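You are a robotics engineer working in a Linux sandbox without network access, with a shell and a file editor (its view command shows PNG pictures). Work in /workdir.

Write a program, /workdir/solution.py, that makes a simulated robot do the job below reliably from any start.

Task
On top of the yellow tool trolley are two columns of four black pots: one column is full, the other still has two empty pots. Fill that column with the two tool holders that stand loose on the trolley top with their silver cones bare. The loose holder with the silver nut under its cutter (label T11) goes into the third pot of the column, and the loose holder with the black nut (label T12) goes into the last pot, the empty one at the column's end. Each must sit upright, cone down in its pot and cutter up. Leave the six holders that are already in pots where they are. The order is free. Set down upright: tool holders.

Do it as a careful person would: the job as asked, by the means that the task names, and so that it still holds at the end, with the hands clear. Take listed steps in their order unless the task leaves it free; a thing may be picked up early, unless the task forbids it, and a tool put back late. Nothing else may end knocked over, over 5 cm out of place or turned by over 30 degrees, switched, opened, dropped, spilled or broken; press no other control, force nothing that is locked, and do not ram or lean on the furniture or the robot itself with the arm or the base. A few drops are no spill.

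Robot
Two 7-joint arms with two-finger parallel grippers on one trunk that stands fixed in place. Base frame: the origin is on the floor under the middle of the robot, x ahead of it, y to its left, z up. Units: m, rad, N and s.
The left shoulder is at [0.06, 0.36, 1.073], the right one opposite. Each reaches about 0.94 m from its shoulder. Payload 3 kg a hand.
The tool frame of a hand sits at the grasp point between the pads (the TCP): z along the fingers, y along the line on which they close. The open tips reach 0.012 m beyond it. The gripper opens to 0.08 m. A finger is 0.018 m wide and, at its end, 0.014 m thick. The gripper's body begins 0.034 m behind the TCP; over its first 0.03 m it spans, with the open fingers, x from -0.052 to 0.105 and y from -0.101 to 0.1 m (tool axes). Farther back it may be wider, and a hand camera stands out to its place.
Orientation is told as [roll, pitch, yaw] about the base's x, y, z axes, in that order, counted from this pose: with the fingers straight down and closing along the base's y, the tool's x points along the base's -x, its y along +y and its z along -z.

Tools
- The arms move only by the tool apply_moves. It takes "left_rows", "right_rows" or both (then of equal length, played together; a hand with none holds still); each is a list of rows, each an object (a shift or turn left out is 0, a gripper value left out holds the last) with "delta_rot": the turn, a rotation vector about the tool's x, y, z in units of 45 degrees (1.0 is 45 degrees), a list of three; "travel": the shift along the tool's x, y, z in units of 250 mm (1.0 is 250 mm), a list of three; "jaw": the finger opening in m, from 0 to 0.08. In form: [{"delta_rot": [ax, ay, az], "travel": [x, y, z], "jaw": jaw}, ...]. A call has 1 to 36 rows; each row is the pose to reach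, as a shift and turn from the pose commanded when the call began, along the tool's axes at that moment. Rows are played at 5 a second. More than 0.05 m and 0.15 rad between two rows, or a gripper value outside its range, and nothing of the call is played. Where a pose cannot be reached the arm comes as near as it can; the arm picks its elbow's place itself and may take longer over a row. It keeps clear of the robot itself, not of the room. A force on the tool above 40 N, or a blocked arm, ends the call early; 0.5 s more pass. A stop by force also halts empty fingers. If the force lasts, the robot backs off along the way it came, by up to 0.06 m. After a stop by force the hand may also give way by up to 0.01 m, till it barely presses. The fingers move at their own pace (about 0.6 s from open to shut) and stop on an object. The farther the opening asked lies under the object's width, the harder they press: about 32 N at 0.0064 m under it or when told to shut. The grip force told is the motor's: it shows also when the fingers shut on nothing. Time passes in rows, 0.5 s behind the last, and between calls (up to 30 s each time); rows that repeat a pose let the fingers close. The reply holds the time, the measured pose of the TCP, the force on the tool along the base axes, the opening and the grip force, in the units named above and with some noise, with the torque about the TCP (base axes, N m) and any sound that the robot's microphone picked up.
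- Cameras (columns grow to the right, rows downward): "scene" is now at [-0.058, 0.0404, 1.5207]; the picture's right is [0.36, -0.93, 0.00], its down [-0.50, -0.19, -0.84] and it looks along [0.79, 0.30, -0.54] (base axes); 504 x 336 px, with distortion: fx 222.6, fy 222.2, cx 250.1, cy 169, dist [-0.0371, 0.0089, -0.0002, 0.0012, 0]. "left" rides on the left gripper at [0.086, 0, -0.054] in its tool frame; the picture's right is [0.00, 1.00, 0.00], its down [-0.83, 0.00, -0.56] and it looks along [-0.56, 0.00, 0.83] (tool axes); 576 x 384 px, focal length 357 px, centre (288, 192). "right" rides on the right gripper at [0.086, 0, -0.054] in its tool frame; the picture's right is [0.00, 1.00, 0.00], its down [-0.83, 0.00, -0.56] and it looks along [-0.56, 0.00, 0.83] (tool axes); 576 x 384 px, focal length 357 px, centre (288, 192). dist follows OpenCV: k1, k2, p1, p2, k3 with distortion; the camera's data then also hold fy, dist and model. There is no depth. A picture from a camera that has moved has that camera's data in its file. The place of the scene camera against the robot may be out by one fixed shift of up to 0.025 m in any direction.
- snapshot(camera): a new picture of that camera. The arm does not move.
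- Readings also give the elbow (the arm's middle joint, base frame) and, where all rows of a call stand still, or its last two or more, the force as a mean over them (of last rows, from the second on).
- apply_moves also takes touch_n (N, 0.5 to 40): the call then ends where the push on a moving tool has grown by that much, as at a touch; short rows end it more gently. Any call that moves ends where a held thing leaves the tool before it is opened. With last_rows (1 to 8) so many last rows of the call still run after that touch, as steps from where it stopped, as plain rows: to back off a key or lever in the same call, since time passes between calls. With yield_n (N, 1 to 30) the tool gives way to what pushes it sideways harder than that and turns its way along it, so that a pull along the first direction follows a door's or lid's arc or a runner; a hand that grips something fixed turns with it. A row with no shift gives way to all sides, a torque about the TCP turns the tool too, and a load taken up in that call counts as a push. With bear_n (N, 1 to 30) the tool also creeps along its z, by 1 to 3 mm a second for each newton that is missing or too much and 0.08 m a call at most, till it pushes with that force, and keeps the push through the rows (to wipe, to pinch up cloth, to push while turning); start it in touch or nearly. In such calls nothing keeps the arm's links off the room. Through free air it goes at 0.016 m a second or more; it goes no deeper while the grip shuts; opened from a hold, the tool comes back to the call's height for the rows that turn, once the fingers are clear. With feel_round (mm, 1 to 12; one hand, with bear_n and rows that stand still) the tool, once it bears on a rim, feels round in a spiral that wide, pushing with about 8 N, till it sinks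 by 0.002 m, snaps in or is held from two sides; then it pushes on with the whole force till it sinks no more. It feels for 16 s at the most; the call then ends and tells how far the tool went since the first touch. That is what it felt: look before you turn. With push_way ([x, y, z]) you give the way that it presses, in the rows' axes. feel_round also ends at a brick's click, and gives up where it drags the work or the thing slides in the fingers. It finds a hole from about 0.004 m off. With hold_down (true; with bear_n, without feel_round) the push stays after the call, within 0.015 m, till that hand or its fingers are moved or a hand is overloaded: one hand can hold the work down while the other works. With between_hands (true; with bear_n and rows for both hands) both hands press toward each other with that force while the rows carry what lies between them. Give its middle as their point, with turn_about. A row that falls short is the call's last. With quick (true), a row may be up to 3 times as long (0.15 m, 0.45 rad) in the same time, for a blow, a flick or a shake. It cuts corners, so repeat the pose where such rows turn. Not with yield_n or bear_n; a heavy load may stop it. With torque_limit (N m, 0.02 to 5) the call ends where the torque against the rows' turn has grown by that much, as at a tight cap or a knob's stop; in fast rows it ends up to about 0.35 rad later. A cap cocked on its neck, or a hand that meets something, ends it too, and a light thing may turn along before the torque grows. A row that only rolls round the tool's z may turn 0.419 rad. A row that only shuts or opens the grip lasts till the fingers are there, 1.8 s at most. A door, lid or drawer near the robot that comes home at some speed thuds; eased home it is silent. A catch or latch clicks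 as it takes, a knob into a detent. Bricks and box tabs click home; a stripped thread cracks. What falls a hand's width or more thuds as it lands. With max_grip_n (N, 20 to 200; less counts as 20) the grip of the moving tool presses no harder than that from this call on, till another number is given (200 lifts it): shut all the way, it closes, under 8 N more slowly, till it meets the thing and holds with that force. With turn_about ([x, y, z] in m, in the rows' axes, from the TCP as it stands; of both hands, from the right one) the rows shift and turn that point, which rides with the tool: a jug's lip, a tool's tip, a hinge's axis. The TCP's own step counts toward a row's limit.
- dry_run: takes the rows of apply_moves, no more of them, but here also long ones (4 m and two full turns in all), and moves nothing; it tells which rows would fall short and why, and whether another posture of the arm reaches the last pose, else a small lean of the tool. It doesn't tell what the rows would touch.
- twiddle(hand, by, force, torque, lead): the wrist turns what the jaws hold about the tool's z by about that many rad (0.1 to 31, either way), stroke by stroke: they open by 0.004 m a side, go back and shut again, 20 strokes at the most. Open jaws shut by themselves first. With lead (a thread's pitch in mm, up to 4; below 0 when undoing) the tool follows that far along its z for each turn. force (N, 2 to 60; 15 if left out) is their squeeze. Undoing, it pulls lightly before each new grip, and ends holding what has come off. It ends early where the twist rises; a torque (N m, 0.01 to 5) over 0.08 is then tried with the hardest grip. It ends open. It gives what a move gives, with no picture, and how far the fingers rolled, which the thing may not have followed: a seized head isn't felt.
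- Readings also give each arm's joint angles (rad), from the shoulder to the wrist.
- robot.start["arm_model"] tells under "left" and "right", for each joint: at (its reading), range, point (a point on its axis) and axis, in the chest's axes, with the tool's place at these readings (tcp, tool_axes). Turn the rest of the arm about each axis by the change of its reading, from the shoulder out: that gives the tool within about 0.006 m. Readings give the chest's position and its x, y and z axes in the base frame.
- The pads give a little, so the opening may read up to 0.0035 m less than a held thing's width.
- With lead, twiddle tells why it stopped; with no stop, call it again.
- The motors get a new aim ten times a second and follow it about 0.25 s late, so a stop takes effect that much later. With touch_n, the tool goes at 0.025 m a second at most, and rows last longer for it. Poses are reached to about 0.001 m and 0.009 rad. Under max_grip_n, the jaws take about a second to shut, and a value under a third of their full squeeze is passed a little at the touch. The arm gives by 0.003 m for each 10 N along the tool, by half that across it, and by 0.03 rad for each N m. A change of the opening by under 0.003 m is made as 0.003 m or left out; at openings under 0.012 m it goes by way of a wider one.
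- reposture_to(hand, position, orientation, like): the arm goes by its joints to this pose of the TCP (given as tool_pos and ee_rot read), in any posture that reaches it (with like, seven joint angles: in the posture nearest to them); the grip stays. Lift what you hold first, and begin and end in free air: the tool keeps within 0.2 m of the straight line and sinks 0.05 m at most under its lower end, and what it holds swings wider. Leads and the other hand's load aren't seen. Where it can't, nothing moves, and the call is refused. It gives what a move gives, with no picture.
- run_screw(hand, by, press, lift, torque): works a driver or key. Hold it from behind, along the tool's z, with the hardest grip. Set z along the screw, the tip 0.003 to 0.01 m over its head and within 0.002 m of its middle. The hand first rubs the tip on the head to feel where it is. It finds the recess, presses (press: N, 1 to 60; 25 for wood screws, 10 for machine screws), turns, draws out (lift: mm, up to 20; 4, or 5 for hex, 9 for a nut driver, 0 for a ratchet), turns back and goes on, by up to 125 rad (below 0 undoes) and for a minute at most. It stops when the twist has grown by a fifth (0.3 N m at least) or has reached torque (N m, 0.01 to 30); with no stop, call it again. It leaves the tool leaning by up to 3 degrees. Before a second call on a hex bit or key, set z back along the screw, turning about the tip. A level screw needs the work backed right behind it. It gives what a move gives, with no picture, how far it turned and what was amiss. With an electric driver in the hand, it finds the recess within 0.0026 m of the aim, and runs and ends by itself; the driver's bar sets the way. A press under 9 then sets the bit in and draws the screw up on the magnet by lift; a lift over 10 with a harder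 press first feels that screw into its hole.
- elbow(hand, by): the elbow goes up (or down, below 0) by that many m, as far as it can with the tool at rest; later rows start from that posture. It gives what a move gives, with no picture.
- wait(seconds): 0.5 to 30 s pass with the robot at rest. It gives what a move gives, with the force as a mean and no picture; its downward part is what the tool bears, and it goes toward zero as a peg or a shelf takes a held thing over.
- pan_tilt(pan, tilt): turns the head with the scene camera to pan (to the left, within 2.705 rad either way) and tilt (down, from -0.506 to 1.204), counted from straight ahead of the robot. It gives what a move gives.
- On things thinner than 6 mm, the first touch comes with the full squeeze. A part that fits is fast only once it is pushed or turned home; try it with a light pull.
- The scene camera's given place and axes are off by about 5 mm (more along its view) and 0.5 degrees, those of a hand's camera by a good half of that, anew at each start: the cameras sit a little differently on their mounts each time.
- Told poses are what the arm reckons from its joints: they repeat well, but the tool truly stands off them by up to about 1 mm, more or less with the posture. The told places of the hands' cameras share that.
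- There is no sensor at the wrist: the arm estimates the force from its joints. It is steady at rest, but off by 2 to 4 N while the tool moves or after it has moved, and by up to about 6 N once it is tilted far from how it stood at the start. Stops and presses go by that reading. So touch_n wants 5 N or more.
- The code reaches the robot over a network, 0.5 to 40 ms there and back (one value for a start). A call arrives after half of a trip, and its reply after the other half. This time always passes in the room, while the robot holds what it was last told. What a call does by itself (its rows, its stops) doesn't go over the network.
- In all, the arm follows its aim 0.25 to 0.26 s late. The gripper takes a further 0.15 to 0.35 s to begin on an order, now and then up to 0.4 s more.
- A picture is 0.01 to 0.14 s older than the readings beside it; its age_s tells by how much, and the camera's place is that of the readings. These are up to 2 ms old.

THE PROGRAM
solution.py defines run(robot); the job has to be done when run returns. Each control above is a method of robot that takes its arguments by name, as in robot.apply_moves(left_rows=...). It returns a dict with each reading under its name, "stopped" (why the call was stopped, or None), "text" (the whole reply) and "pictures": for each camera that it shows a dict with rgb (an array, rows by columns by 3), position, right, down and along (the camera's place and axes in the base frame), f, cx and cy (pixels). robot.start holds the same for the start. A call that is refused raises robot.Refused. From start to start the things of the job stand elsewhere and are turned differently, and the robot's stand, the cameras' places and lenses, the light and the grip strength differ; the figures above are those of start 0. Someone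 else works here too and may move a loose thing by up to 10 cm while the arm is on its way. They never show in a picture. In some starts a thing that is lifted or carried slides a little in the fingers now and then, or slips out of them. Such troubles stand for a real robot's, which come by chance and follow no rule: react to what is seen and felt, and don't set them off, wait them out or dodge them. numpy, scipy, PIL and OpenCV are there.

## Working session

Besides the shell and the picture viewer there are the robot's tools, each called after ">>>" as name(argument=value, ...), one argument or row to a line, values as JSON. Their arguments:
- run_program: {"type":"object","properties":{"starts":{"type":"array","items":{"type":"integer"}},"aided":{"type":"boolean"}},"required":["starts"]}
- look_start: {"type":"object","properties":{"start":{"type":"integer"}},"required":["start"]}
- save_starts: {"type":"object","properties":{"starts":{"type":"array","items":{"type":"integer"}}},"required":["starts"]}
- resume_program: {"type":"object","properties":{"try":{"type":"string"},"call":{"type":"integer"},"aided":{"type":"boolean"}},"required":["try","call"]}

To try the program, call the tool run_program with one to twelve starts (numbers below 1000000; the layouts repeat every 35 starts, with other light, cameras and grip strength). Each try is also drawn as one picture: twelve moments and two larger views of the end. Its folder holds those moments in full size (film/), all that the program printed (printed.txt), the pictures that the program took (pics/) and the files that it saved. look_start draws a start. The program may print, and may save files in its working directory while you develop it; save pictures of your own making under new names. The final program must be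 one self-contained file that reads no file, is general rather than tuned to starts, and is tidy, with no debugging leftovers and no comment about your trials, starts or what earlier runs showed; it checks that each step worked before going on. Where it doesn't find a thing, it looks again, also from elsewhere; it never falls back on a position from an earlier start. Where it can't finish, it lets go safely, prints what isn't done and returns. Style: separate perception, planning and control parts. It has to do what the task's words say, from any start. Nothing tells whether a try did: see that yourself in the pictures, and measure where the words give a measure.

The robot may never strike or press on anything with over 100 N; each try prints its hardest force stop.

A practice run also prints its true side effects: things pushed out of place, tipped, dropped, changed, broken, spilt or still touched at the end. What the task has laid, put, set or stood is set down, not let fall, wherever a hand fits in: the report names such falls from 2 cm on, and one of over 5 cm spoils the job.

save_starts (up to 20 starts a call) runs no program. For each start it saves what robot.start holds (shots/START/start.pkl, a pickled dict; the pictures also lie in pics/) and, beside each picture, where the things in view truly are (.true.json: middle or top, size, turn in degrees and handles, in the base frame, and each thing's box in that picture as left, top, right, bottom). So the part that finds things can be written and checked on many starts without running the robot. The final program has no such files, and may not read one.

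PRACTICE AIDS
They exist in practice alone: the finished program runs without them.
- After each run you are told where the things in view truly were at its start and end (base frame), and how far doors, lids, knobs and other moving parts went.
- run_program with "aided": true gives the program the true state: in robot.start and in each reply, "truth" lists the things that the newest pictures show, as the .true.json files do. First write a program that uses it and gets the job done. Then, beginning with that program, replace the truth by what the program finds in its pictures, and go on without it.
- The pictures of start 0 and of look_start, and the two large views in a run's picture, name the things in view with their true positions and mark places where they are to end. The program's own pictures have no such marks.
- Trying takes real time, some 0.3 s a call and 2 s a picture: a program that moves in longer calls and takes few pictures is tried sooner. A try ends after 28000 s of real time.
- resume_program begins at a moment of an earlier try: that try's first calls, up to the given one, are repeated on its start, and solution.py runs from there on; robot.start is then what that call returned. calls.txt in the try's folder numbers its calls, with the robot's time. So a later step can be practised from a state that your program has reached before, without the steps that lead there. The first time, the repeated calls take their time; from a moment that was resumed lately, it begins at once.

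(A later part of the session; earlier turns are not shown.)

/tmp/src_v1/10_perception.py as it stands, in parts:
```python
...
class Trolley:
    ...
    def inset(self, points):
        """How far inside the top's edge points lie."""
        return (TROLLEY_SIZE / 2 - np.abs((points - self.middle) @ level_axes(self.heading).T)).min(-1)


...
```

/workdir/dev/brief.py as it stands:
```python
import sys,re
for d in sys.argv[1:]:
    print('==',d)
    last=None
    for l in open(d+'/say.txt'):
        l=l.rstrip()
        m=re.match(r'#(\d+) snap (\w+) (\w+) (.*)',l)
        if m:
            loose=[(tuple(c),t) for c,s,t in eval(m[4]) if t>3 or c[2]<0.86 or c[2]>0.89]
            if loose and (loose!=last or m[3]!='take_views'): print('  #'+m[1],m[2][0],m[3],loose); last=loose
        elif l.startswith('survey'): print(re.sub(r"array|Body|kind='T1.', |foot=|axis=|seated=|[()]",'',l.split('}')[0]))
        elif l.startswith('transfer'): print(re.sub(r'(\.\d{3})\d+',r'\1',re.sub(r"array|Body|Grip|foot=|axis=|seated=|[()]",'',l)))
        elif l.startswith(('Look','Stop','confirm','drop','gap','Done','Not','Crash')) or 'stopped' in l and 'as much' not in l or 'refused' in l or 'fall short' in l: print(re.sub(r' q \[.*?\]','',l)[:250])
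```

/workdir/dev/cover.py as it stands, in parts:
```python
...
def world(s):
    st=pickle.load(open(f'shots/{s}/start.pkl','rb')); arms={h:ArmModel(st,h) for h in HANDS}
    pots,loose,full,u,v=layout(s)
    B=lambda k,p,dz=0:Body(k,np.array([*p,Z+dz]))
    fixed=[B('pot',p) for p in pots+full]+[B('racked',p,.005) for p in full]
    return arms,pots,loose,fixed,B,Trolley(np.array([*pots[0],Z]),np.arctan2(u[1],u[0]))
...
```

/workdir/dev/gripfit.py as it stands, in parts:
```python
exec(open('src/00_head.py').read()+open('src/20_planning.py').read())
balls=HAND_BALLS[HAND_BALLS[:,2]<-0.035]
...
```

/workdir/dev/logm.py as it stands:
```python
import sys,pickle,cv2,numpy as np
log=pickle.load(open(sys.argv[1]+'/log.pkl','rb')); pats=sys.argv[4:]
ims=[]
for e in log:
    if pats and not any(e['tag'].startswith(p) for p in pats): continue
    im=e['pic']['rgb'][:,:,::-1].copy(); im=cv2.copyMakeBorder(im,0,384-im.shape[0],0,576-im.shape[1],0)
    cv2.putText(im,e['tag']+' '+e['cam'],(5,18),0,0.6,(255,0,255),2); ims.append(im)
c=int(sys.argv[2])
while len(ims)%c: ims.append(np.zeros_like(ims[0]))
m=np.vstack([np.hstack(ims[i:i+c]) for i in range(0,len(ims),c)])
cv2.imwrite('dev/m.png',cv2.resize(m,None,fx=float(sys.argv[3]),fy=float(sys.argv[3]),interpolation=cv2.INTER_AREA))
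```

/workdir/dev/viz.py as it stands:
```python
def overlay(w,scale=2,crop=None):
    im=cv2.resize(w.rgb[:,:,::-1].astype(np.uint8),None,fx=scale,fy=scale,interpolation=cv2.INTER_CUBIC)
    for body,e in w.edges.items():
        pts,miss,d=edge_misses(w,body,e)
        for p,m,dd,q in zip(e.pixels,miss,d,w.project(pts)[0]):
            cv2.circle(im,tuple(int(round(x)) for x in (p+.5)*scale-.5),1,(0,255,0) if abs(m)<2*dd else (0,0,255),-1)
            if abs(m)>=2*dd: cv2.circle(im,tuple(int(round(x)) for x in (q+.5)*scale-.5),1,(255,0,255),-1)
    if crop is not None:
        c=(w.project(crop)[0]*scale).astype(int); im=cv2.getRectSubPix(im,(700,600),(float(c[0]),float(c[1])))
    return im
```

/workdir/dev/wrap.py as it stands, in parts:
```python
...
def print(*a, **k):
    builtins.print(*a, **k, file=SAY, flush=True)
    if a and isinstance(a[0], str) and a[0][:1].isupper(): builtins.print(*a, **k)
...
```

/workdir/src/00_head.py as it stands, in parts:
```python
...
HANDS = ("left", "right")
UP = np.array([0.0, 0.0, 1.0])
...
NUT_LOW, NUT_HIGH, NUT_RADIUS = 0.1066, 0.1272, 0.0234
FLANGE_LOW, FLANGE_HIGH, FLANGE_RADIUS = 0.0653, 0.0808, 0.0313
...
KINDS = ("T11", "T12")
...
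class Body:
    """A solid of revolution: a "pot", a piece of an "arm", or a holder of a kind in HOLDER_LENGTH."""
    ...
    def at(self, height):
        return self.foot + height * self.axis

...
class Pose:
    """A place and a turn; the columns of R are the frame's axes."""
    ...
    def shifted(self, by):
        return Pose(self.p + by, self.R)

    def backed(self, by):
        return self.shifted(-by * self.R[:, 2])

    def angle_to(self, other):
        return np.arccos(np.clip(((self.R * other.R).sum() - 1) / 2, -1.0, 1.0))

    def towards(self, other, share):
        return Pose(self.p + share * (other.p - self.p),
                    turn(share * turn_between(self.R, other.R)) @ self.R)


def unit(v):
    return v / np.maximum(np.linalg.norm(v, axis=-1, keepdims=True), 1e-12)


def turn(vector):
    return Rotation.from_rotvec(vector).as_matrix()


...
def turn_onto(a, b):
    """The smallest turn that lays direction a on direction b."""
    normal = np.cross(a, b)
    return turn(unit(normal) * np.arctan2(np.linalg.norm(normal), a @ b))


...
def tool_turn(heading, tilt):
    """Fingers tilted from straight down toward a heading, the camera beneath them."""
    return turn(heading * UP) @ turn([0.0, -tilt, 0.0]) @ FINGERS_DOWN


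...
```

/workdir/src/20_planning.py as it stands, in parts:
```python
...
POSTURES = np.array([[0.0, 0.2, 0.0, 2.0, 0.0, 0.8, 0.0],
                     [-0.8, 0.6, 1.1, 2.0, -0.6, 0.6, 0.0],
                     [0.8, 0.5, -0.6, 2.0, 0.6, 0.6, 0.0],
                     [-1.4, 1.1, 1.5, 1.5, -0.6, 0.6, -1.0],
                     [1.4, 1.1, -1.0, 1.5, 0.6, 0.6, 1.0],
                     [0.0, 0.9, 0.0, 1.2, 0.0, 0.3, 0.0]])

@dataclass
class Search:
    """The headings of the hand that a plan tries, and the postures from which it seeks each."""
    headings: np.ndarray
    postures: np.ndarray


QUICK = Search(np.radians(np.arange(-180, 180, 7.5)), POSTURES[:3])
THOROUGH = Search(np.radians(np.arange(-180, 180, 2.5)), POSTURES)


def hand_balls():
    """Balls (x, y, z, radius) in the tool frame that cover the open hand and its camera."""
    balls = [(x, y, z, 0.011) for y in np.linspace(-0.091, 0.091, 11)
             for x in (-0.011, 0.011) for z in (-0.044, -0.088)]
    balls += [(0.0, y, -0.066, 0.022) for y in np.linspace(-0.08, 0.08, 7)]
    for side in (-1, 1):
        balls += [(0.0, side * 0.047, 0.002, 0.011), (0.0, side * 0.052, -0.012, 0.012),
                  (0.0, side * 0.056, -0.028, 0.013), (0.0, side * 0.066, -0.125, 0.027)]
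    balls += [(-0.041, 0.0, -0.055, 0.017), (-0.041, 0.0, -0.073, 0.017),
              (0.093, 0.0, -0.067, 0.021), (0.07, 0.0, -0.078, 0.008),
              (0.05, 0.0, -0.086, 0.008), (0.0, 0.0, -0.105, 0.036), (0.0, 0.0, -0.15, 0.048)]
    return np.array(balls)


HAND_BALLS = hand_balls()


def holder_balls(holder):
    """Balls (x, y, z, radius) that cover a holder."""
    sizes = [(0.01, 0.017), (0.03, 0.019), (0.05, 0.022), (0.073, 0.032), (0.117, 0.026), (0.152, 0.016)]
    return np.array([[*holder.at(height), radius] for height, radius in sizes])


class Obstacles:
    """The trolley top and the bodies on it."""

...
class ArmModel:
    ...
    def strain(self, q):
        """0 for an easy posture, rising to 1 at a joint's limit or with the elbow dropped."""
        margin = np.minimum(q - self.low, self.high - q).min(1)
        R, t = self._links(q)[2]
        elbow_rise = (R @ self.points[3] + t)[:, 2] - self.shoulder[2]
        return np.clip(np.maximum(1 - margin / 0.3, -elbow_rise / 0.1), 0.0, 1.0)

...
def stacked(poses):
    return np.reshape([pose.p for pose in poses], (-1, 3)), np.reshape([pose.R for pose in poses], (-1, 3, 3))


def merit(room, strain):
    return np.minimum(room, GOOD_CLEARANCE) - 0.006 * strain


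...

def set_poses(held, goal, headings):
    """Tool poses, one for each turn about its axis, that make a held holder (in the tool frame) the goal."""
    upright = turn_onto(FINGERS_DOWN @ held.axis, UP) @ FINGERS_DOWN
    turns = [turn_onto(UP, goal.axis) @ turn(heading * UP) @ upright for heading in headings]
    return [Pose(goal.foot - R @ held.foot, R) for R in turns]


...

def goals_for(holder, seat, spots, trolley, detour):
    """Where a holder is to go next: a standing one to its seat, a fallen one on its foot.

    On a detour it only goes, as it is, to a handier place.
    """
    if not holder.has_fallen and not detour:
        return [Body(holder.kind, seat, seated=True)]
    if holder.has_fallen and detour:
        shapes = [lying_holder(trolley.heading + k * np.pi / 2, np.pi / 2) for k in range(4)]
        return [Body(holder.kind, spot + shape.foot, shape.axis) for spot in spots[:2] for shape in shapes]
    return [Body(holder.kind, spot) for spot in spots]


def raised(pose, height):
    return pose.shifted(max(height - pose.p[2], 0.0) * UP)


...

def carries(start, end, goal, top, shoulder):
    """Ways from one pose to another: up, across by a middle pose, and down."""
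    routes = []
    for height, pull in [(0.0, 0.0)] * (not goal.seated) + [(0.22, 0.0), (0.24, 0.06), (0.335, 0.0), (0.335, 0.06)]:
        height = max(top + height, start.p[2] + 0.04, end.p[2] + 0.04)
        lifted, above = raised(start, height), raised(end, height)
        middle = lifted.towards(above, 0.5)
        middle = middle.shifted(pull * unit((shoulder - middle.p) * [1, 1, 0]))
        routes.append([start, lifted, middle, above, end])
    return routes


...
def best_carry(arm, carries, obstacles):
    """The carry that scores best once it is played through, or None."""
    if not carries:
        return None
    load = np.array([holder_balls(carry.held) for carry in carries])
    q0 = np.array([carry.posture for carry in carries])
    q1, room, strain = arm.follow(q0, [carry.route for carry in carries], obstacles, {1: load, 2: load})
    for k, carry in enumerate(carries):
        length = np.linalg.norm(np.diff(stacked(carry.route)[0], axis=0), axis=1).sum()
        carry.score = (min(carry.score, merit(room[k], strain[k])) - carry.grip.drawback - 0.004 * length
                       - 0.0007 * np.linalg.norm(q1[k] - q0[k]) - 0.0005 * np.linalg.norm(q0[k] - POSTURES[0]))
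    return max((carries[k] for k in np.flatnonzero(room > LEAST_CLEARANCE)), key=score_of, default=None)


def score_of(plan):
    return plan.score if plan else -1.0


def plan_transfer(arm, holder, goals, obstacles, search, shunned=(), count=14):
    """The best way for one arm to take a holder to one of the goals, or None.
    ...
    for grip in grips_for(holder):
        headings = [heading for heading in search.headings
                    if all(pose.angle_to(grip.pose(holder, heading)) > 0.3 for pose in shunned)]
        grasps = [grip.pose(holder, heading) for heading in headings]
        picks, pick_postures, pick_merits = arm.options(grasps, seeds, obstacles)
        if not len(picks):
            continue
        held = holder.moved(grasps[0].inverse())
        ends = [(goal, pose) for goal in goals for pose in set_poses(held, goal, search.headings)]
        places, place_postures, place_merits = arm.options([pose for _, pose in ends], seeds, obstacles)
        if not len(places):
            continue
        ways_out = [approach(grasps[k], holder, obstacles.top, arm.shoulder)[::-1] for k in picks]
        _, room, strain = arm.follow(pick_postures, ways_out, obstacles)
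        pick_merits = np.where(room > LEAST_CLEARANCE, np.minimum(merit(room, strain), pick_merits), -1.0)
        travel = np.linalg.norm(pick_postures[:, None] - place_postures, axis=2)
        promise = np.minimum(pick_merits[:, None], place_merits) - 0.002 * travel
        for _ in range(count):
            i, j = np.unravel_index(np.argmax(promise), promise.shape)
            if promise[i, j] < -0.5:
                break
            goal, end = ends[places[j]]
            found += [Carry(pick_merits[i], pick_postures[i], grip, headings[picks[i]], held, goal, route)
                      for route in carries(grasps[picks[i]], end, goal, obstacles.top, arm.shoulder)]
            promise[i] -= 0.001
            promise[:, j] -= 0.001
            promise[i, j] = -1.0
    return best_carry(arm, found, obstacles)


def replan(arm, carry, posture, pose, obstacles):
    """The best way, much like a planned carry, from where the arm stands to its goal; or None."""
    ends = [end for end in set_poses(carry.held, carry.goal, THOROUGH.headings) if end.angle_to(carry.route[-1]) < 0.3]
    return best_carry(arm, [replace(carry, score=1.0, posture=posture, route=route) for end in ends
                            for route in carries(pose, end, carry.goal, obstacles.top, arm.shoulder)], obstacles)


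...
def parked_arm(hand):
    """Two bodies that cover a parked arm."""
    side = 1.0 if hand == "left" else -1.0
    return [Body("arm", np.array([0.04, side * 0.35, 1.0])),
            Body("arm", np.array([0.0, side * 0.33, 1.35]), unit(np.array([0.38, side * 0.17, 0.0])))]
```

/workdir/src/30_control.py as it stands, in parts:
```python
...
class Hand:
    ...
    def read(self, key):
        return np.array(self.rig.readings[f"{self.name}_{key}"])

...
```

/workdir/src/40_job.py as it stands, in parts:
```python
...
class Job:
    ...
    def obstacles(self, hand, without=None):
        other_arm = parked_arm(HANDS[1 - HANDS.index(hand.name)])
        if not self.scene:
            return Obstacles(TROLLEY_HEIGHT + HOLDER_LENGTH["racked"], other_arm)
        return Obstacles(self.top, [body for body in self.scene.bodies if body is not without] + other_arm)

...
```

```bash
cd /workdir
grep -n "take_views" runs/010_start5/say.txt | sed -n '/#257/,+7p' | cut -c1-40; python3 dev/logm.py runs/010_start5 3 0.9 "take_views #257" "take_views #259" "take_views #262" "take_views #264" "take_views #267" "take_views #269"; sed -n '/^#257/,/^survey/p' runs/010_start5/say.txt | grep -v "^#" | cut -c1-120 | head -40; cat dev/pt2.py
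```

```text
409:#257 snap left take_views [([0.752, 
411:#259 snap left take_views [([0.752, 
414:#262 snap right take_views [([0.752,
416:#264 snap right take_views [([0.752,
449:#267 snap left take_views [([0.752, 
451:#269 snap left take_views [([0.752, 
454:#272 snap right take_views [([0.752,
456:#274 snap right take_views [([0.752,
stand 0.2   -> [0.95  0.505 0.778] [0. 0. 1.] 0.14
stand 0.17   -> [1.015 0.441 0.778] [0. 0. 1.] 0.25
stand 0.16   -> [1.029 0.418 0.778] [0. 0. 1.] 0.05
stand 0.16   -> [1.045 0.378 0.778] [0. 0. 1.] 0.22
lying 1.35   -> [0.552 0.175 0.816] [ 0.28  0.95 -0.09] 0.19
lying 1.33   -> [0.575 0.171 0.817] [-0.02  1.   -0.09] 0.22
lying 1.32   -> [0.622 0.253 0.82 ] [ 0.34  0.93 -0.13] 0.27
lying 1.31   -> [0.534 0.19  0.816] [ 0.5   0.86 -0.09] 0.03
lying 1.3   -> [0.6   0.345 0.815] [-0.29 -0.95 -0.07] 0.0
lying 1.29   -> [0.578 0.35  0.817] [-0.03 -1.   -0.09] 0.0
lying 1.27   -> [0.575 0.166 0.802] [ 0.99 -0.06  0.14] 0.21
lying 1.25   -> [0.67  0.061 0.803] [0.03 1.   0.09] 0.12
lying 1.24   -> [0.597 0.169 0.814] [-0.27  0.96 -0.06] 0.22
lying 1.23   -> [0.512 0.196 0.814] [ 0.72  0.69 -0.06] 0.25
lying 1.23   -> [0.576 0.179 0.802] [ 0.98 -0.14  0.1 ] 0.2
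lying 1.22   -> [0.635 0.081 0.823] [ 0.44  0.89 -0.14] 0.2
lying 1.22   -> [0.671 0.244 0.817] [ 0.04 -0.99 -0.09] 0.27
lying 1.21   -> [0.604 0.143 0.822] [ 0.95  0.3  -0.12] 0.2
lying 1.21   -> [0.555 0.344 0.817] [ 0.25 -0.97 -0.09] 0.0
lying 1.21   -> [0.63  0.238 0.822] [ 0.52 -0.84 -0.13] 0.21
lying 1.2   -> [0.653 0.244 0.822] [ 0.27 -0.95 -0.12] 0.16
lying 1.19   -> [0.763 0.16  0.816] [-1.   -0.   -0.09] 0.0
lying 1.19   -> [0.614 0.109 0.811] [ 0.73  0.68 -0.02] 0.1
lying 1.18   -> [0.687 0.085 0.817] [-0.29  0.95 -0.09] 0.05
lying 1.18   -> [0.612 0.224 0.824] [ 0.73 -0.67 -0.17] 0.26
lying 1.18   -> [0.697 0.239 0.808] [-0.21 -0.98 -0.  ] 0.38
lying 1.17   -> [0.609 0.183 0.816] [-0.44  0.89 -0.08] 0.12
lying 1.17   -> [0.723 0.078 0.816] [-0.5   0.86 -0.09] 0.0
nut [0.752 0.238 0.783] 0.5067516545454661
survey 4 {'T11': Body(kind='T11', foot=array([0.7519, 0.2381, 0.7832]), axis=array([0., 0., 1.]), seated=True)} [array([
import sys,pickle,time,glob; sys.path.insert(0,'dev')
from study import layout,Z
DEBUG=True
exec(''.join(open(f'src/{n}.py').read() for n in ['00_head','10_perception','15_scene']))
np.set_printoptions(linewidth=200,suppress=True,legacy='1.25')
def mk(e,mounts): return View(e['pic'],mounts[e['cam']],None if e['cam']=='scene' else e['readings'][e['cam']+'_gripper_width'])
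for s in map(int,sys.argv[1:]):
    log=pickle.load(open(f'runs/006_start{s}/log.pkl','rb')); pots,loose,full,u,v=layout(s)
    mounts={c:np.zeros(6) for c in ('scene','left','right')}
    tr=find_trolley([mk(log[0],mounts)],np.array([0.8,0,TROLLEY_HEIGHT]),0.9)
    vs=[mk(e,mounts) for e in log if e['tag']=='survey']
    sc=Scene(vs,tr); sc.find_holders(vs)
    L=[e for e in log if e['tag'].startswith('lost ')]
    for k in range(0,len(L),2):
        print('--- lost',s,k); sc.find_holders([mk(e,mounts) for e in L[k:k+2]])
        print({k:(h.at(HOLDER_LENGTH[k]/2).round(4),h.axis.round(3),h.seated) for k,h in sc.holders.items()})
        print([(t['centre'],t['tilt'],t['yaw']) for t in L[k]['truth'] if 'centre' in t and t['foot_top_z'][0]<0.782])
exec(open('dev/viz.py').read())
h=sc.holders['T12']; cv2.imwrite('dev/m.png',np.hstack([overlay(w,4,h.at(.08)) for w in sc.views[-2:]]))
print(support(sc.views[-2:],h))
```

View /workdir/dev/m.png

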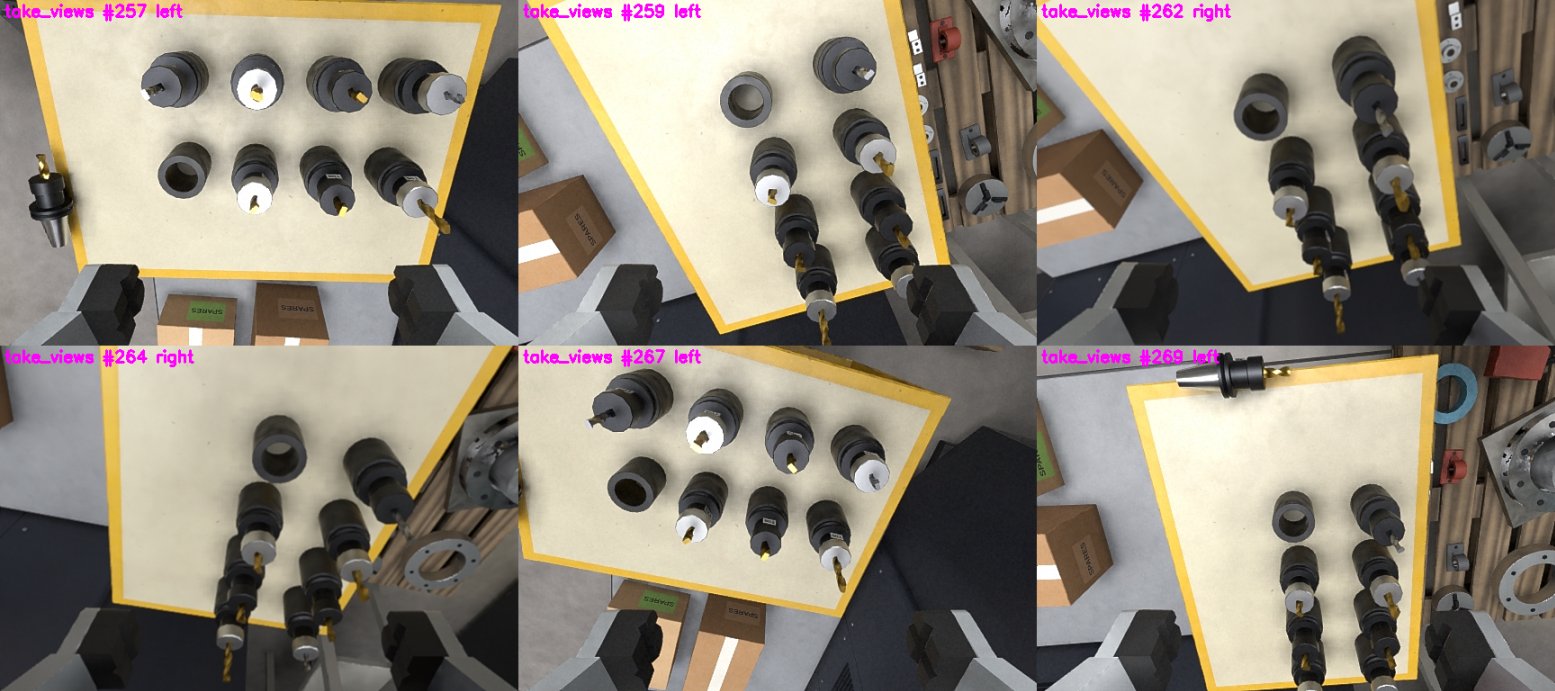

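```bash
cd /workdir; python3 - <<'EOF'
p='src/20_planning.py'; s=open(p).read()
s=s.replace('''        balls += [(0.0, side * 0.047, 0.002, 0.011), (0.0, side * 0.052, -0.012, 0.012),
                  (0.0, side * 0.056, -0.028, 0.013), (0.0, side * 0.066, -0.125, 0.027)]
''','''        balls += [(x, side * 0.051, 0.009, 0.004) for x in (-0.006, 0.006)]
        balls += [(0.0, side * 0.047, 0.002, 0.011), (0.0, side * 0.052, -0.012, 0.012),
                  (0.0, side * 0.056, -0.028, 0.013), (0.0, side * 0.066, -0.125, 0.027)]
''')
a=s.index('@dataclass\nclass Grip:'); b=s.index('def set_poses(')
s=s[:a]+'''@dataclass
class Grip:
    """How the hand takes a holder."""
    tilt: float             # between the fingers and the holder's axis, in degrees
    height: float           # of the grasp point above the cone's tip
    drawback: float = 0.0   # in metres of clearance; a shallow grip has more
    width: float = 2 * NUT_RADIUS
    flipped: bool = False   # whether the camera is on the cutter's side
    drags: bool = False     # whether the holder's weight has to stay on the top

    @property
    def by_flange(self):
        return FLANGE_LOW < self.height < FLANGE_HIGH

    def pose(self, holder, heading):
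        R = turn_onto(UP, holder.axis) @ tool_turn(heading, np.radians(self.tilt)) @ turn(np.pi * self.flipped * UP)
        return Pose(holder.at(self.height), R).backed(0.005 * self.by_flange)


def grips_for(holder):
    """A standing holder hangs from its nut; a fallen one is lifted by its flange, where it balances.

    A steep hand must keep its palm above the cutter; a flat one lets the cutter pass.
    """
    by_nut = [Grip(50, 0.118), Grip(57, 0.118, 0.001), Grip(65, 0.118, 0.003)]
    if holder.kind == "T11":
        by_nut += [Grip(43, 0.121, 0.002), Grip(35, 0.125, 0.006), Grip(25, 0.127, 0.008), Grip(10, 0.128, 0.010)]
    if not holder.has_fallen:
        return by_nut
    by_flange = [Grip(tilt, 0.074, 0.0, 2 * FLANGE_RADIUS, flipped)
                 for flipped, tilts in [(True, (63, 75, 90, 105)), (False, (75, 90, 105, 118))] for tilt in tilts]
    by_cone = [Grip(tilt, 0.018, 0.0, 0.031, True) for tilt in (110, 130, 145)]
    return by_flange + [replace(grip, drawback=grip.drawback + 0.008, drags=True) for grip in by_nut[:5] + by_cone]


'''+s[b:]
a=s.index('def goals_for('); b=s.index('def raised(')
s=s[:a]+'''def detours(holder, spots, trolley):
    """The holder as it would be if it were only shifted: to free spots or, if it lies, along its axis."""
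    middle = holder.at(FLANGE_HIGH)
    shifts = [(spot - middle) * [1, 1, 0] for spot in spots]
    if not holder.has_fallen:
        return [Body(holder.kind, spot) for spot in spots]
    shifts += [length * unit(holder.axis * [1, 1, 0]) for length in (-0.18, -0.1, 0.1, 0.18)]
    return [replace(holder, foot=holder.foot + shift) for shift in shifts if trolley.inset(middle + shift) > 0.05]


'''+s[b:]
a=s.index('def carries('); b=s.index('@dataclass\nclass Carry')
s=s[:a]+'''def carries(start, end, grip, goal, top, shoulder):
    """Ways from one pose to another: up, across by a middle pose, and down."""
    least = max(start.p[2], end.p[2]) + (0.015 if grip.drags else 0.04)
    shapes = [] if goal.seated else [(0.0, 0.0), (0.0, 0.06)]
    if not grip.drags:
        shapes += [(0.22, 0.0), (0.24, 0.06), (0.335, 0.0), (0.335, 0.06)]
    routes = []
    for height, pull in shapes:
        lifted, above = (raised(pose, max(top + height, least)) for pose in (start, end))
        middle = lifted.towards(above, 0.5)
        middle = middle.shifted(pull * unit((shoulder - middle.p) * [1, 1, 0]))
        routes.append([start, lifted, middle, above, end])
    return routes


'''+s[b:]
s=s.replace("carries(grasps[picks[i]], end, goal, obstacles.top","carries(grasps[picks[i]], end, grip, goal, obstacles.top").replace("carries(pose, end, carry.goal,","carries(pose, end, carry.grip, carry.goal,")
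s=s.replace('''        length = np.linalg.norm(np.diff(stacked(carry.route)[0], axis=0), axis=1).sum()
        carry.score = (min(carry.score, merit(room[k], strain[k])) - carry.grip.drawback - 0.004 * length
                       - 0.0007 * np.linalg.norm(q1[k] - q0[k]) - 0.0005 * np.linalg.norm(q0[k] - POSTURES[0]))
''','''        legs = np.linalg.norm(np.diff(stacked(carry.route)[0], axis=0), axis=1)
        effort = (0.03 * legs[0] + 0.004 * legs.sum() + 0.0007 * np.linalg.norm(q1[k] - q0[k])
                  + 0.001 * np.linalg.norm(q0[k] - POSTURES[0]))
        carry.score = min(carry.score, merit(room[k], strain[k])) - carry.grip.drawback - effort
''')
s=s.replace('''        ends = [(goal, pose) for goal in goals for pose in set_poses(held, goal, search.headings)]
''','''        ends = [(goal, pose) for goal in goals if goal.has_fallen or not grip.drags
                for pose in set_poses(held, goal, search.headings)]
''')
s=s.replace('''        travel = np.linalg.norm(pick_postures[:, None] - place_postures, axis=2)
        promise = np.minimum(pick_merits[:, None], place_merits) - 0.002 * travel
''','''        travel = np.linalg.norm(pick_postures[:, None] - place_postures, axis=2)
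        promise = np.minimum(pick_merits[:, None], place_merits) - 0.002 * travel
        if grip.drags:
            promise[np.array([[grasps[i].angle_to(ends[j][1]) for j in places] for i in picks]) > 0.15] = -1.0
''')
open(p,'w').write(s)
EOF
cat > dev/order.py <<'EOF'
import sys; sys.path.insert(0,'dev')
from cover import *
for s in map(int,sys.argv[1:]):
    arms,pots,loose,fixed,B,tr=world(s); line=f'{s:2d}'
    seat=[replace(B(k,p,.005),seated=True) for k,p in zip(KINDS,pots)]; lo=[B(k,p) for k,p in zip(KINDS,loose)]
    for k,other,lab in [(0,lo[1],'T11 first'),(1,seat[0],'T12 2nd'),(1,lo[0],'T12 first'),(0,seat[1],'T11 2nd')]:
        for search in (QUICK,THOROUGH):
            ps=[(plan_transfer(arms[h],lo[k],[seat[k]],Obstacles(Z,fixed+[other]+parked_arm(HANDS[1-HANDS.index(h)])),search),h) for h in HANDS]
            t,h=max(ps,key=lambda p:score_of(p[0]))
            if score_of(t)>0.008: break
        line+=f' | {lab} '+('NONE' if not t else f'{h[0]} {t.score*1e3:3.0f} t{t.grip.tilt} z{t.route[1].p[2]-Z:.2f}'+' T'[search is THOROUGH])
    print(line,flush=True)
EOF
export OMP_NUM_THREADS=1; (timeout 560 python3 dev/order.py 0 1 2 3 4 5 6 7 8 9 10 11 > /tmp/c1.txt 2>&1 &  timeout 560 python3 dev/order.py 12 13 14 15 16 17 18 19 20 21 22 23 24 > /tmp/c2.txt 2>&1; wait); cat /tmp/c1.txt /tmp/c2.txt
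```

```text
 0 | T11 first l  18 t50 z0.22  | T12 2nd r  19 t50 z0.22  | T12 first r  19 t50 z0.22  | T11 2nd l  10 t35 z0.24T
 1 | T11 first r  18 t50 z0.22  | T12 2nd l  18 t50 z0.22  | T12 first l  18 t50 z0.22  | T11 2nd r  11 t25 z0.24 
 2 | T11 first l  12 t35 z0.24  | T12 2nd r  19 t50 z0.22  | T12 first r  19 t50 z0.22  | T11 2nd l  10 t25 z0.24 
 3 | T11 first l  15 t43 z0.24  | T12 2nd r  18 t50 z0.22  | T12 first r  18 t50 z0.22  | T11 2nd l  10 t25 z0.24 
 4 | T11 first l   8 t43 z0.22  | T12 2nd r  19 t50 z0.22  | T12 first r  19 t50 z0.22  | T11 2nd l   1 t43 z0.22T
 5 | T11 first l  18 t50 z0.22  | T12 2nd r  18 t50 z0.22  | T12 first r  18 t50 z0.22  | T11 2nd l  10 t25 z0.24 
 6 | T11 first l  15 t43 z0.24  | T12 2nd r  19 t50 z0.22  | T12 first r  19 t50 z0.22  | T11 2nd l  10 t25 z0.24 
 7 | T11 first r  18 t50 z0.22  | T12 2nd l  18 t50 z0.22  | T12 first l  18 t50 z0.22  | T11 2nd r  11 t25 z0.24 
 8 | T11 first r  14 t50 z0.22  | T12 2nd r  19 t50 z0.22  | T12 first r  19 t50 z0.22  | T11 2nd r  10 t35 z0.24T
 9 | T11 first l  11 t43 z0.22  | T12 2nd r  19 t50 z0.22  | T12 first r  19 t50 z0.22  | T11 2nd l   4 t25 z0.24T
10 | T11 first l  12 t43 z0.24  | T12 2nd r  18 t50 z0.22  | T12 first r  18 t50 z0.22  | T11 2nd l  11 t25 z0.24 
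11 | T11 first l  18 t50 z0.22  | T12 2nd r  19 t50 z0.22  | T12 first r  19 t50 z0.22  | T11 2nd l  10 t25 z0.24 
12 | T11 first l  15 t43 z0.24  | T12 2nd r  18 t50 z0.22  | T12 first r  18 t50 z0.22  | T11 2nd l   9 t25 z0.24 
13 | T11 first l  18 t50 z0.22  | T12 2nd l  18 t50 z0.22  | T12 first l  18 t50 z0.22  | T11 2nd l  10 t25 z0.24 
14 | T11 first l  15 t43 z0.24  | T12 2nd r  19 t50 z0.22  | T12 first r  19 t50 z0.22  | T11 2nd l   8 t35 z0.24T
15 | T11 first l  16 t50 z0.22  | T12 2nd r  18 t50 z0.22  | T12 first r  18 t50 z0.22  | T11 2nd l  10 t25 z0.24 
16 | T11 first l   1 t50 z0.22T | T12 2nd r  19 t50 z0.22  | T12 first r  19 t50 z0.22  | T11 2nd NONE
17 | T11 first l  17 t50 z0.22  | T12 2nd r  18 t50 z0.22  | T12 first r  18 t50 z0.22  | T11 2nd l   9 t35 z0.24T
18 | T11 first l  17 t50 z0.22  | T12 2nd r  19 t50 z0.22  | T12 first r  19 t50 z0.22  | T11 2nd l   9 t35 z0.24T
19 | T11 first l  17 t50 z0.22  | T12 2nd r  18 t50 z0.22  | T12 first r  18 t50 z0.22  | T11 2nd l  10 t25 z0.24 
20 | T11 first l  17 t50 z0.22  | T12 2nd l  18 t50 z0.22  | T12 first l  18 t50 z0.22  | T11 2nd l  11 t25 z0.24 
21 | T11 first l  15 t43 z0.24  | T12 2nd r  18 t50 z0.22  | T12 first r  18 t50 z0.22  | T11 2nd l  10 t25 z0.24 
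22 | T11 first r  18 t50 z0.22  | T12 2nd r  18 t50 z0.22  | T12 first r  18 t50 z0.22  | T11 2nd r   7 t35 z0.24T
23 | T11 first l  15 t43 z0.24  | T12 2nd r  18 t50 z0.22  | T12 first r  18 t50 z0.22  | T11 2nd l  10 t25 z0.24 
24 | T11 first l  17 t50 z0.22  | T12 2nd r  19 t50 z0.22  | T12 first r  19 t50 z0.22  | T11 2nd l  11 t25 z0.24 
```

```bash
cd /workdir && wc -l src/*.py && cat src/00_head.py src/15_scene.py
```

```text
  117 src/00_head.py
  417 src/10_perception.py
  170 src/15_scene.py
  412 src/20_planning.py
  133 src/30_control.py
  222 src/40_job.py
 1471 total
"""Put the two loose tool holders into the two empty pots on the tool trolley.

Parts: shapes and geometry, perception, planning, control, and the job itself.
All places are in the robot's base frame, in metres and radians.
"""
from collections import defaultdict
from dataclasses import dataclass, field, replace

import cv2
import numpy as np
from scipy import ndimage
from scipy.spatial.transform import Rotation

# ======================================================================================
# Shapes and geometry
# ======================================================================================

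HANDS = ("left", "right")
UP = np.array([0.0, 0.0, 1.0])
FINGERS_DOWN = np.diag([-1.0, 1.0, -1.0])

TROLLEY_HEIGHT, TROLLEY_SIZE = 0.78, np.array([0.69, 0.50])
POT_HEIGHT, POT_RADIUS, BORE_RADIUS = 0.0695, 0.0358, 0.0245
POT_PITCH, COLUMN_PITCH = 0.110, 0.140
SEAT_HEIGHT = 0.005                     # a seated holder's tip above the trolley top
NUT_LOW, NUT_HIGH, NUT_RADIUS = 0.1066, 0.1272, 0.0234
FLANGE_LOW, FLANGE_HIGH, FLANGE_RADIUS = 0.0653, 0.0808, 0.0313
HOLDER_LENGTH = {"T11": 0.158, "T12": 0.167, "unnamed": 0.167, "racked": 0.187}
KINDS = ("T11", "T12")


@dataclass(eq=False)
class Body:
    """A solid of revolution: a "pot", a piece of an "arm", or a holder of a kind in HOLDER_LENGTH."""
    kind: str
    foot: np.ndarray
    axis: np.ndarray = field(default_factory=UP.copy)
    seated: bool = False

    @property
    def parts(self):
        """(name, lower height, upper height, lower radius, upper radius), foot first."""
        if self.kind == "pot":
            return [("pot", 0.0023, POT_HEIGHT, POT_RADIUS, POT_RADIUS)]
        if self.kind == "arm":
            return [("arm", 0.0, 0.5, 0.14, 0.14)]
        return [("cone", 0.0, FLANGE_LOW, 0.0127, 0.021),
                ("flange", FLANGE_LOW, FLANGE_HIGH, FLANGE_RADIUS, FLANGE_RADIUS),
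                ("neck", FLANGE_HIGH, NUT_LOW, 0.0197, 0.0197),
                ("nut", NUT_LOW, NUT_HIGH, NUT_RADIUS, NUT_RADIUS),
                ("cutter", NUT_HIGH, HOLDER_LENGTH[self.kind], 0.007, 0.007)]

    @property
    def has_fallen(self):
        return self.axis[2] < 0.98

    def at(self, height):
        return self.foot + height * self.axis

    def moved(self, pose):
        return replace(self, foot=pose.p + pose.R @ self.foot, axis=pose.R @ self.axis)


@dataclass
class Pose:
    """A place and a turn; the columns of R are the frame's axes."""
    p: np.ndarray
    R: np.ndarray

    def inverse(self):
        return Pose(-self.R.T @ self.p, self.R.T)

    def shifted(self, by):
        return Pose(self.p + by, self.R)

    def backed(self, by):
        return self.shifted(-by * self.R[:, 2])

    def angle_to(self, other):
        return np.arccos(np.clip(((self.R * other.R).sum() - 1) / 2, -1.0, 1.0))

    def towards(self, other, share):
        return Pose(self.p + share * (other.p - self.p),
                    turn(share * turn_between(self.R, other.R)) @ self.R)


def unit(v):
    return v / np.maximum(np.linalg.norm(v, axis=-1, keepdims=True), 1e-12)


def turn(vector):
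    return Rotation.from_rotvec(vector).as_matrix()


def turn_between(start, end):
    """The rotation vector, in the outer frame, that takes one turn to another."""
    return Rotation.from_matrix(end @ np.swapaxes(start, -1, -2)).as_rotvec()


def turn_onto(a, b):
    """The smallest turn that lays direction a on direction b."""
    normal = np.cross(a, b)
    return turn(unit(normal) * np.arctan2(np.linalg.norm(normal), a @ b))


def level_axes(heading):
    """Two horizontal unit vectors, as rows: along a heading and to its left."""
    return turn(heading * UP).T[:2]


def tool_turn(heading, tilt):
    """Fingers tilted from straight down toward a heading, the camera beneath them."""
    return turn(heading * UP) @ turn([0.0, -tilt, 0.0]) @ FINGERS_DOWN


CAMERA_SLANT = 0.597
CAMERA_MOUNT = Pose(np.array([0.086, 0.0, -0.054]), turn([0.0, -CAMERA_SLANT, 0.0]) @ turn(np.pi / 2 * UP))


def strays(view, outline, bodies):
    """Whether a view shows something black on the trolley top where no body is known."""
    shade, _ = render(view, outline, bodies)
    dark = (shade == TOP) & (view.gray < 0.4 * top_brightness(view, shade))
    width = int(0.018 * view.picture["f"] / np.linalg.norm(view.pose.p - outline.mean(0))) | 1
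    return bool(cv2.erode(dark.astype(np.uint8), np.ones((width, width), np.uint8)).any())


def lying_holder(heading, lean):
    """A holder that rests on its flange over the origin, with its cutter toward a heading."""
    axis = np.sin(lean) * level_axes(heading)[0] + np.cos(lean) * UP
    rim = FLANGE_HIGH if axis[2] < 0 else FLANGE_LOW
    return Body("unnamed", FLANGE_RADIUS * np.sin(lean) * UP - rim * axis, axis)


def guess_holders(votes):
    """Holders that would explain the votes, standing ones first."""
    standing = Body("unnamed", np.zeros(3))
    for score, place in votes.peaks(votes.of_body(standing, ["flange"]), 0.0, 4):
        DEBUG and print('stand', round(score, 2), end='')
        yield replace(standing, foot=place)
    lying = []
    for shape in [lying_holder(heading, np.radians(95)) for heading in np.radians(np.arange(0, 360, 15))]:
        aside = 0.04 * unit(np.cross(shape.axis, UP))
        beside = np.array([shape.at(height) + side * aside for height in (0.05, 0.073, 0.095, 0.117) for side in (-1, 1)])
        scores = (votes.of_body(shape, ["flange"]) + 0.5 * votes.of_body(shape, ["neck"])
                  - 0.7 * votes.of_body(shape, ["cone"]) - votes.summed(beside))
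        lying += [(score, replace(shape, foot=shape.foot + place)) for score, place in votes.peaks(scores, 0.0, 2)]
    for score, holder in sorted(lying, key=lambda guess: -guess[0])[:24]:
        DEBUG and print('lying', round(score, 2), end='')
        yield holder


class NotSeen(Exception):
    """The pictures don't show what was looked for."""


class Scene:
    """The trolley top and what is on it, fitted to all pictures that still hold true."""
    ROUNDS = [(0.009, 6.0), (0.005, 3.0), (0.003, 2.0)]     # search reach and softness of the fit
    MOST_VIEWS = 14

    def __init__(self, views, rough):
        self.trolley = find_trolley(views, rough.middle, 0.5)
        self.pots = self.trolley and find_pots(views, self.trolley)
        if not self.pots:
            raise NotSeen("the pots")
        self.views, self.holders = [], {}
        self.racked = [Body("racked", pot.foot + SEAT_HEIGHT * UP, seated=True) for pot in self.pots]
        self.refine(views)
        empty = [k for k, pot in enumerate(self.pots) if openness(views, pot) > 0.7]
        if empty not in ([0, 1], [2, 3], [4, 5], [6, 7]):
            raise NotSeen("two empty pots at a column's end")
        third, last = empty if empty[0] % 4 else empty[::-1]
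        self.targets = {"T11": self.pots[third], "T12": self.pots[last]}
        self.forget([self.racked[k] for k in empty])
        self.racked = [body for k, body in enumerate(self.racked) if k not in empty]
        self.refine(views)

    @property
    def top(self):
        return self.pots[0].foot[2]

    @property
    def bodies(self):
        return self.pots + self.racked + list(self.holders.values())

    def seat(self, kind):
        """Where the tip of a holder is when it sits in its pot."""
        return self.targets[kind].foot + SEAT_HEIGHT * UP

    def is_done(self, kind):
        holder = self.holders.get(kind)
        return holder is not None and holder.seated and np.linalg.norm(holder.foot - self.seat(kind)) < 0.01

    def forget(self, bodies):
        for view in self.views:
            for body in bodies:
                view.edges.pop(body, None)

    def note(self, holder):
        """Take a holder to be where it was just put."""
        self.forget([self.holders[holder.kind]])
        self.holders[holder.kind] = holder

    def refine(self, views):
        """Take in new views and fit the cameras, the rack and the holders to all that are kept."""
        self.views += [view for view in views if view not in self.views]
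        del self.views[4:4 - self.MOST_VIEWS]
        rack = self.pots + self.racked + [holder for holder in self.holders.values() if holder.seated]
        freedoms = [free(self.bodies, [0, 0, 0.005, 0, 0, 0]), free(rack, [0.02, 0.02, 0, 0, 0, 0.05])]
        freedoms += [holder_freedom(holder) for holder in self.holders.values() if not holder.seated]
        for reach, softness in self.ROUNDS:
            for view in views:
                match_edges(view, self.trolley.outline, self.bodies, self.bodies, reach)
            for _ in range(2):
                adjust(self.views, freedoms, softness, calibrate=True)
        self.trolley.middle[2] = self.top

    def try_body(self, views, body, freedom, others):
        """Fit one body alone to views; gives the share of its edges that they show."""
        for reach, softness in self.ROUNDS:
            for view in views:
                match_edges(view, self.trolley.outline, others + [body], [body], reach)
            for _ in range(2):
                adjust(views, [freedom], softness, calibrate=False)
        share, expected = support(views, body)
        for view in views:
            view.edges.pop(body, None)
        return share if expected >= 20 else 0.0

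    def find_holders(self, views):
        """Find T11 and T12 afresh, be they standing, lying or in a pot."""
        self.forget(self.holders.values())
        self.holders = {}
        self.refine(views)
        found = [Body("unnamed", self.seat(kind), seated=True) for kind, pot in self.targets.items()
                 if self.is_filled(views, pot)]
        while len(found) < len(KINDS):
            holder = self.find_loose(views, self.bodies + found)
            if holder is None:
                break
            found.append(holder)
        for holder in found:
            others = self.pots + self.racked + [other for other in found if other is not holder]
            brightness = nut_brightness(views, self.trolley, holder, others)
            DEBUG and print('nut', holder.foot.round(3), brightness)
            if np.isfinite(brightness):
                holder.kind = "T11" if brightness > 0.38 else "T12"
        self.holders = {holder.kind: holder for holder in found
                        if holder.kind in KINDS and [other.kind for other in found].count(holder.kind) == 1}
        self.refine(views)

    def is_filled(self, views, pot):
        guesses = [Body(kind, pot.foot + SEAT_HEIGHT * UP, seated=True) for kind in KINDS]
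        return openness(views, pot) < 0.7 and any(
            self.try_body(views, guess, free([guess], [0.001] * 3 + [0] * 3), self.bodies) > 0.6 for guess in guesses)

    def find_loose(self, views, known):
        """The holder outside the pots that the views show best, or None."""
        best = (0.6, None)
        for holder in guess_holders(Votes(views, self.trolley, known)):
            share = self.try_body(views, holder, holder_freedom(holder), known)
            DEBUG and print('   ->', holder.foot.round(3), holder.axis.round(2), round(share, 2))
            best = max(best, (share, holder), key=lambda found: found[0])
            if share > 0.78:
                break
        return best[1]

    def confirm(self, view, kind):
        """Whether a new view shows this holder, and all else in sight, where it is thought to be."""
        self.refine([view])
        agrees = not strays(view, self.trolley.outline, self.bodies)
        DEBUG and print('confirm', agrees, [(h.kind, *np.round(support([view], h), 2)) for h in self.holders.values()])
        for holder in self.holders.values():
            share, expected = support([view], holder)
            if holder.kind == kind or expected > 40:
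                agrees &= share > 0.5 and expected >= 10
        if not agrees:
            self.views.remove(view)
        return agrees


def holder_freedom(holder):
    """A standing holder may shift on the top; a fallen one may lie anyhow."""
    if not holder.has_fallen:
        return free([holder], [0.01, 0.01, 0, 0, 0, 0])
    return free([holder], [0.01, 0.01, 0.004, 0.1, 0.1, 0.2], holder.at(FLANGE_HIGH))
```

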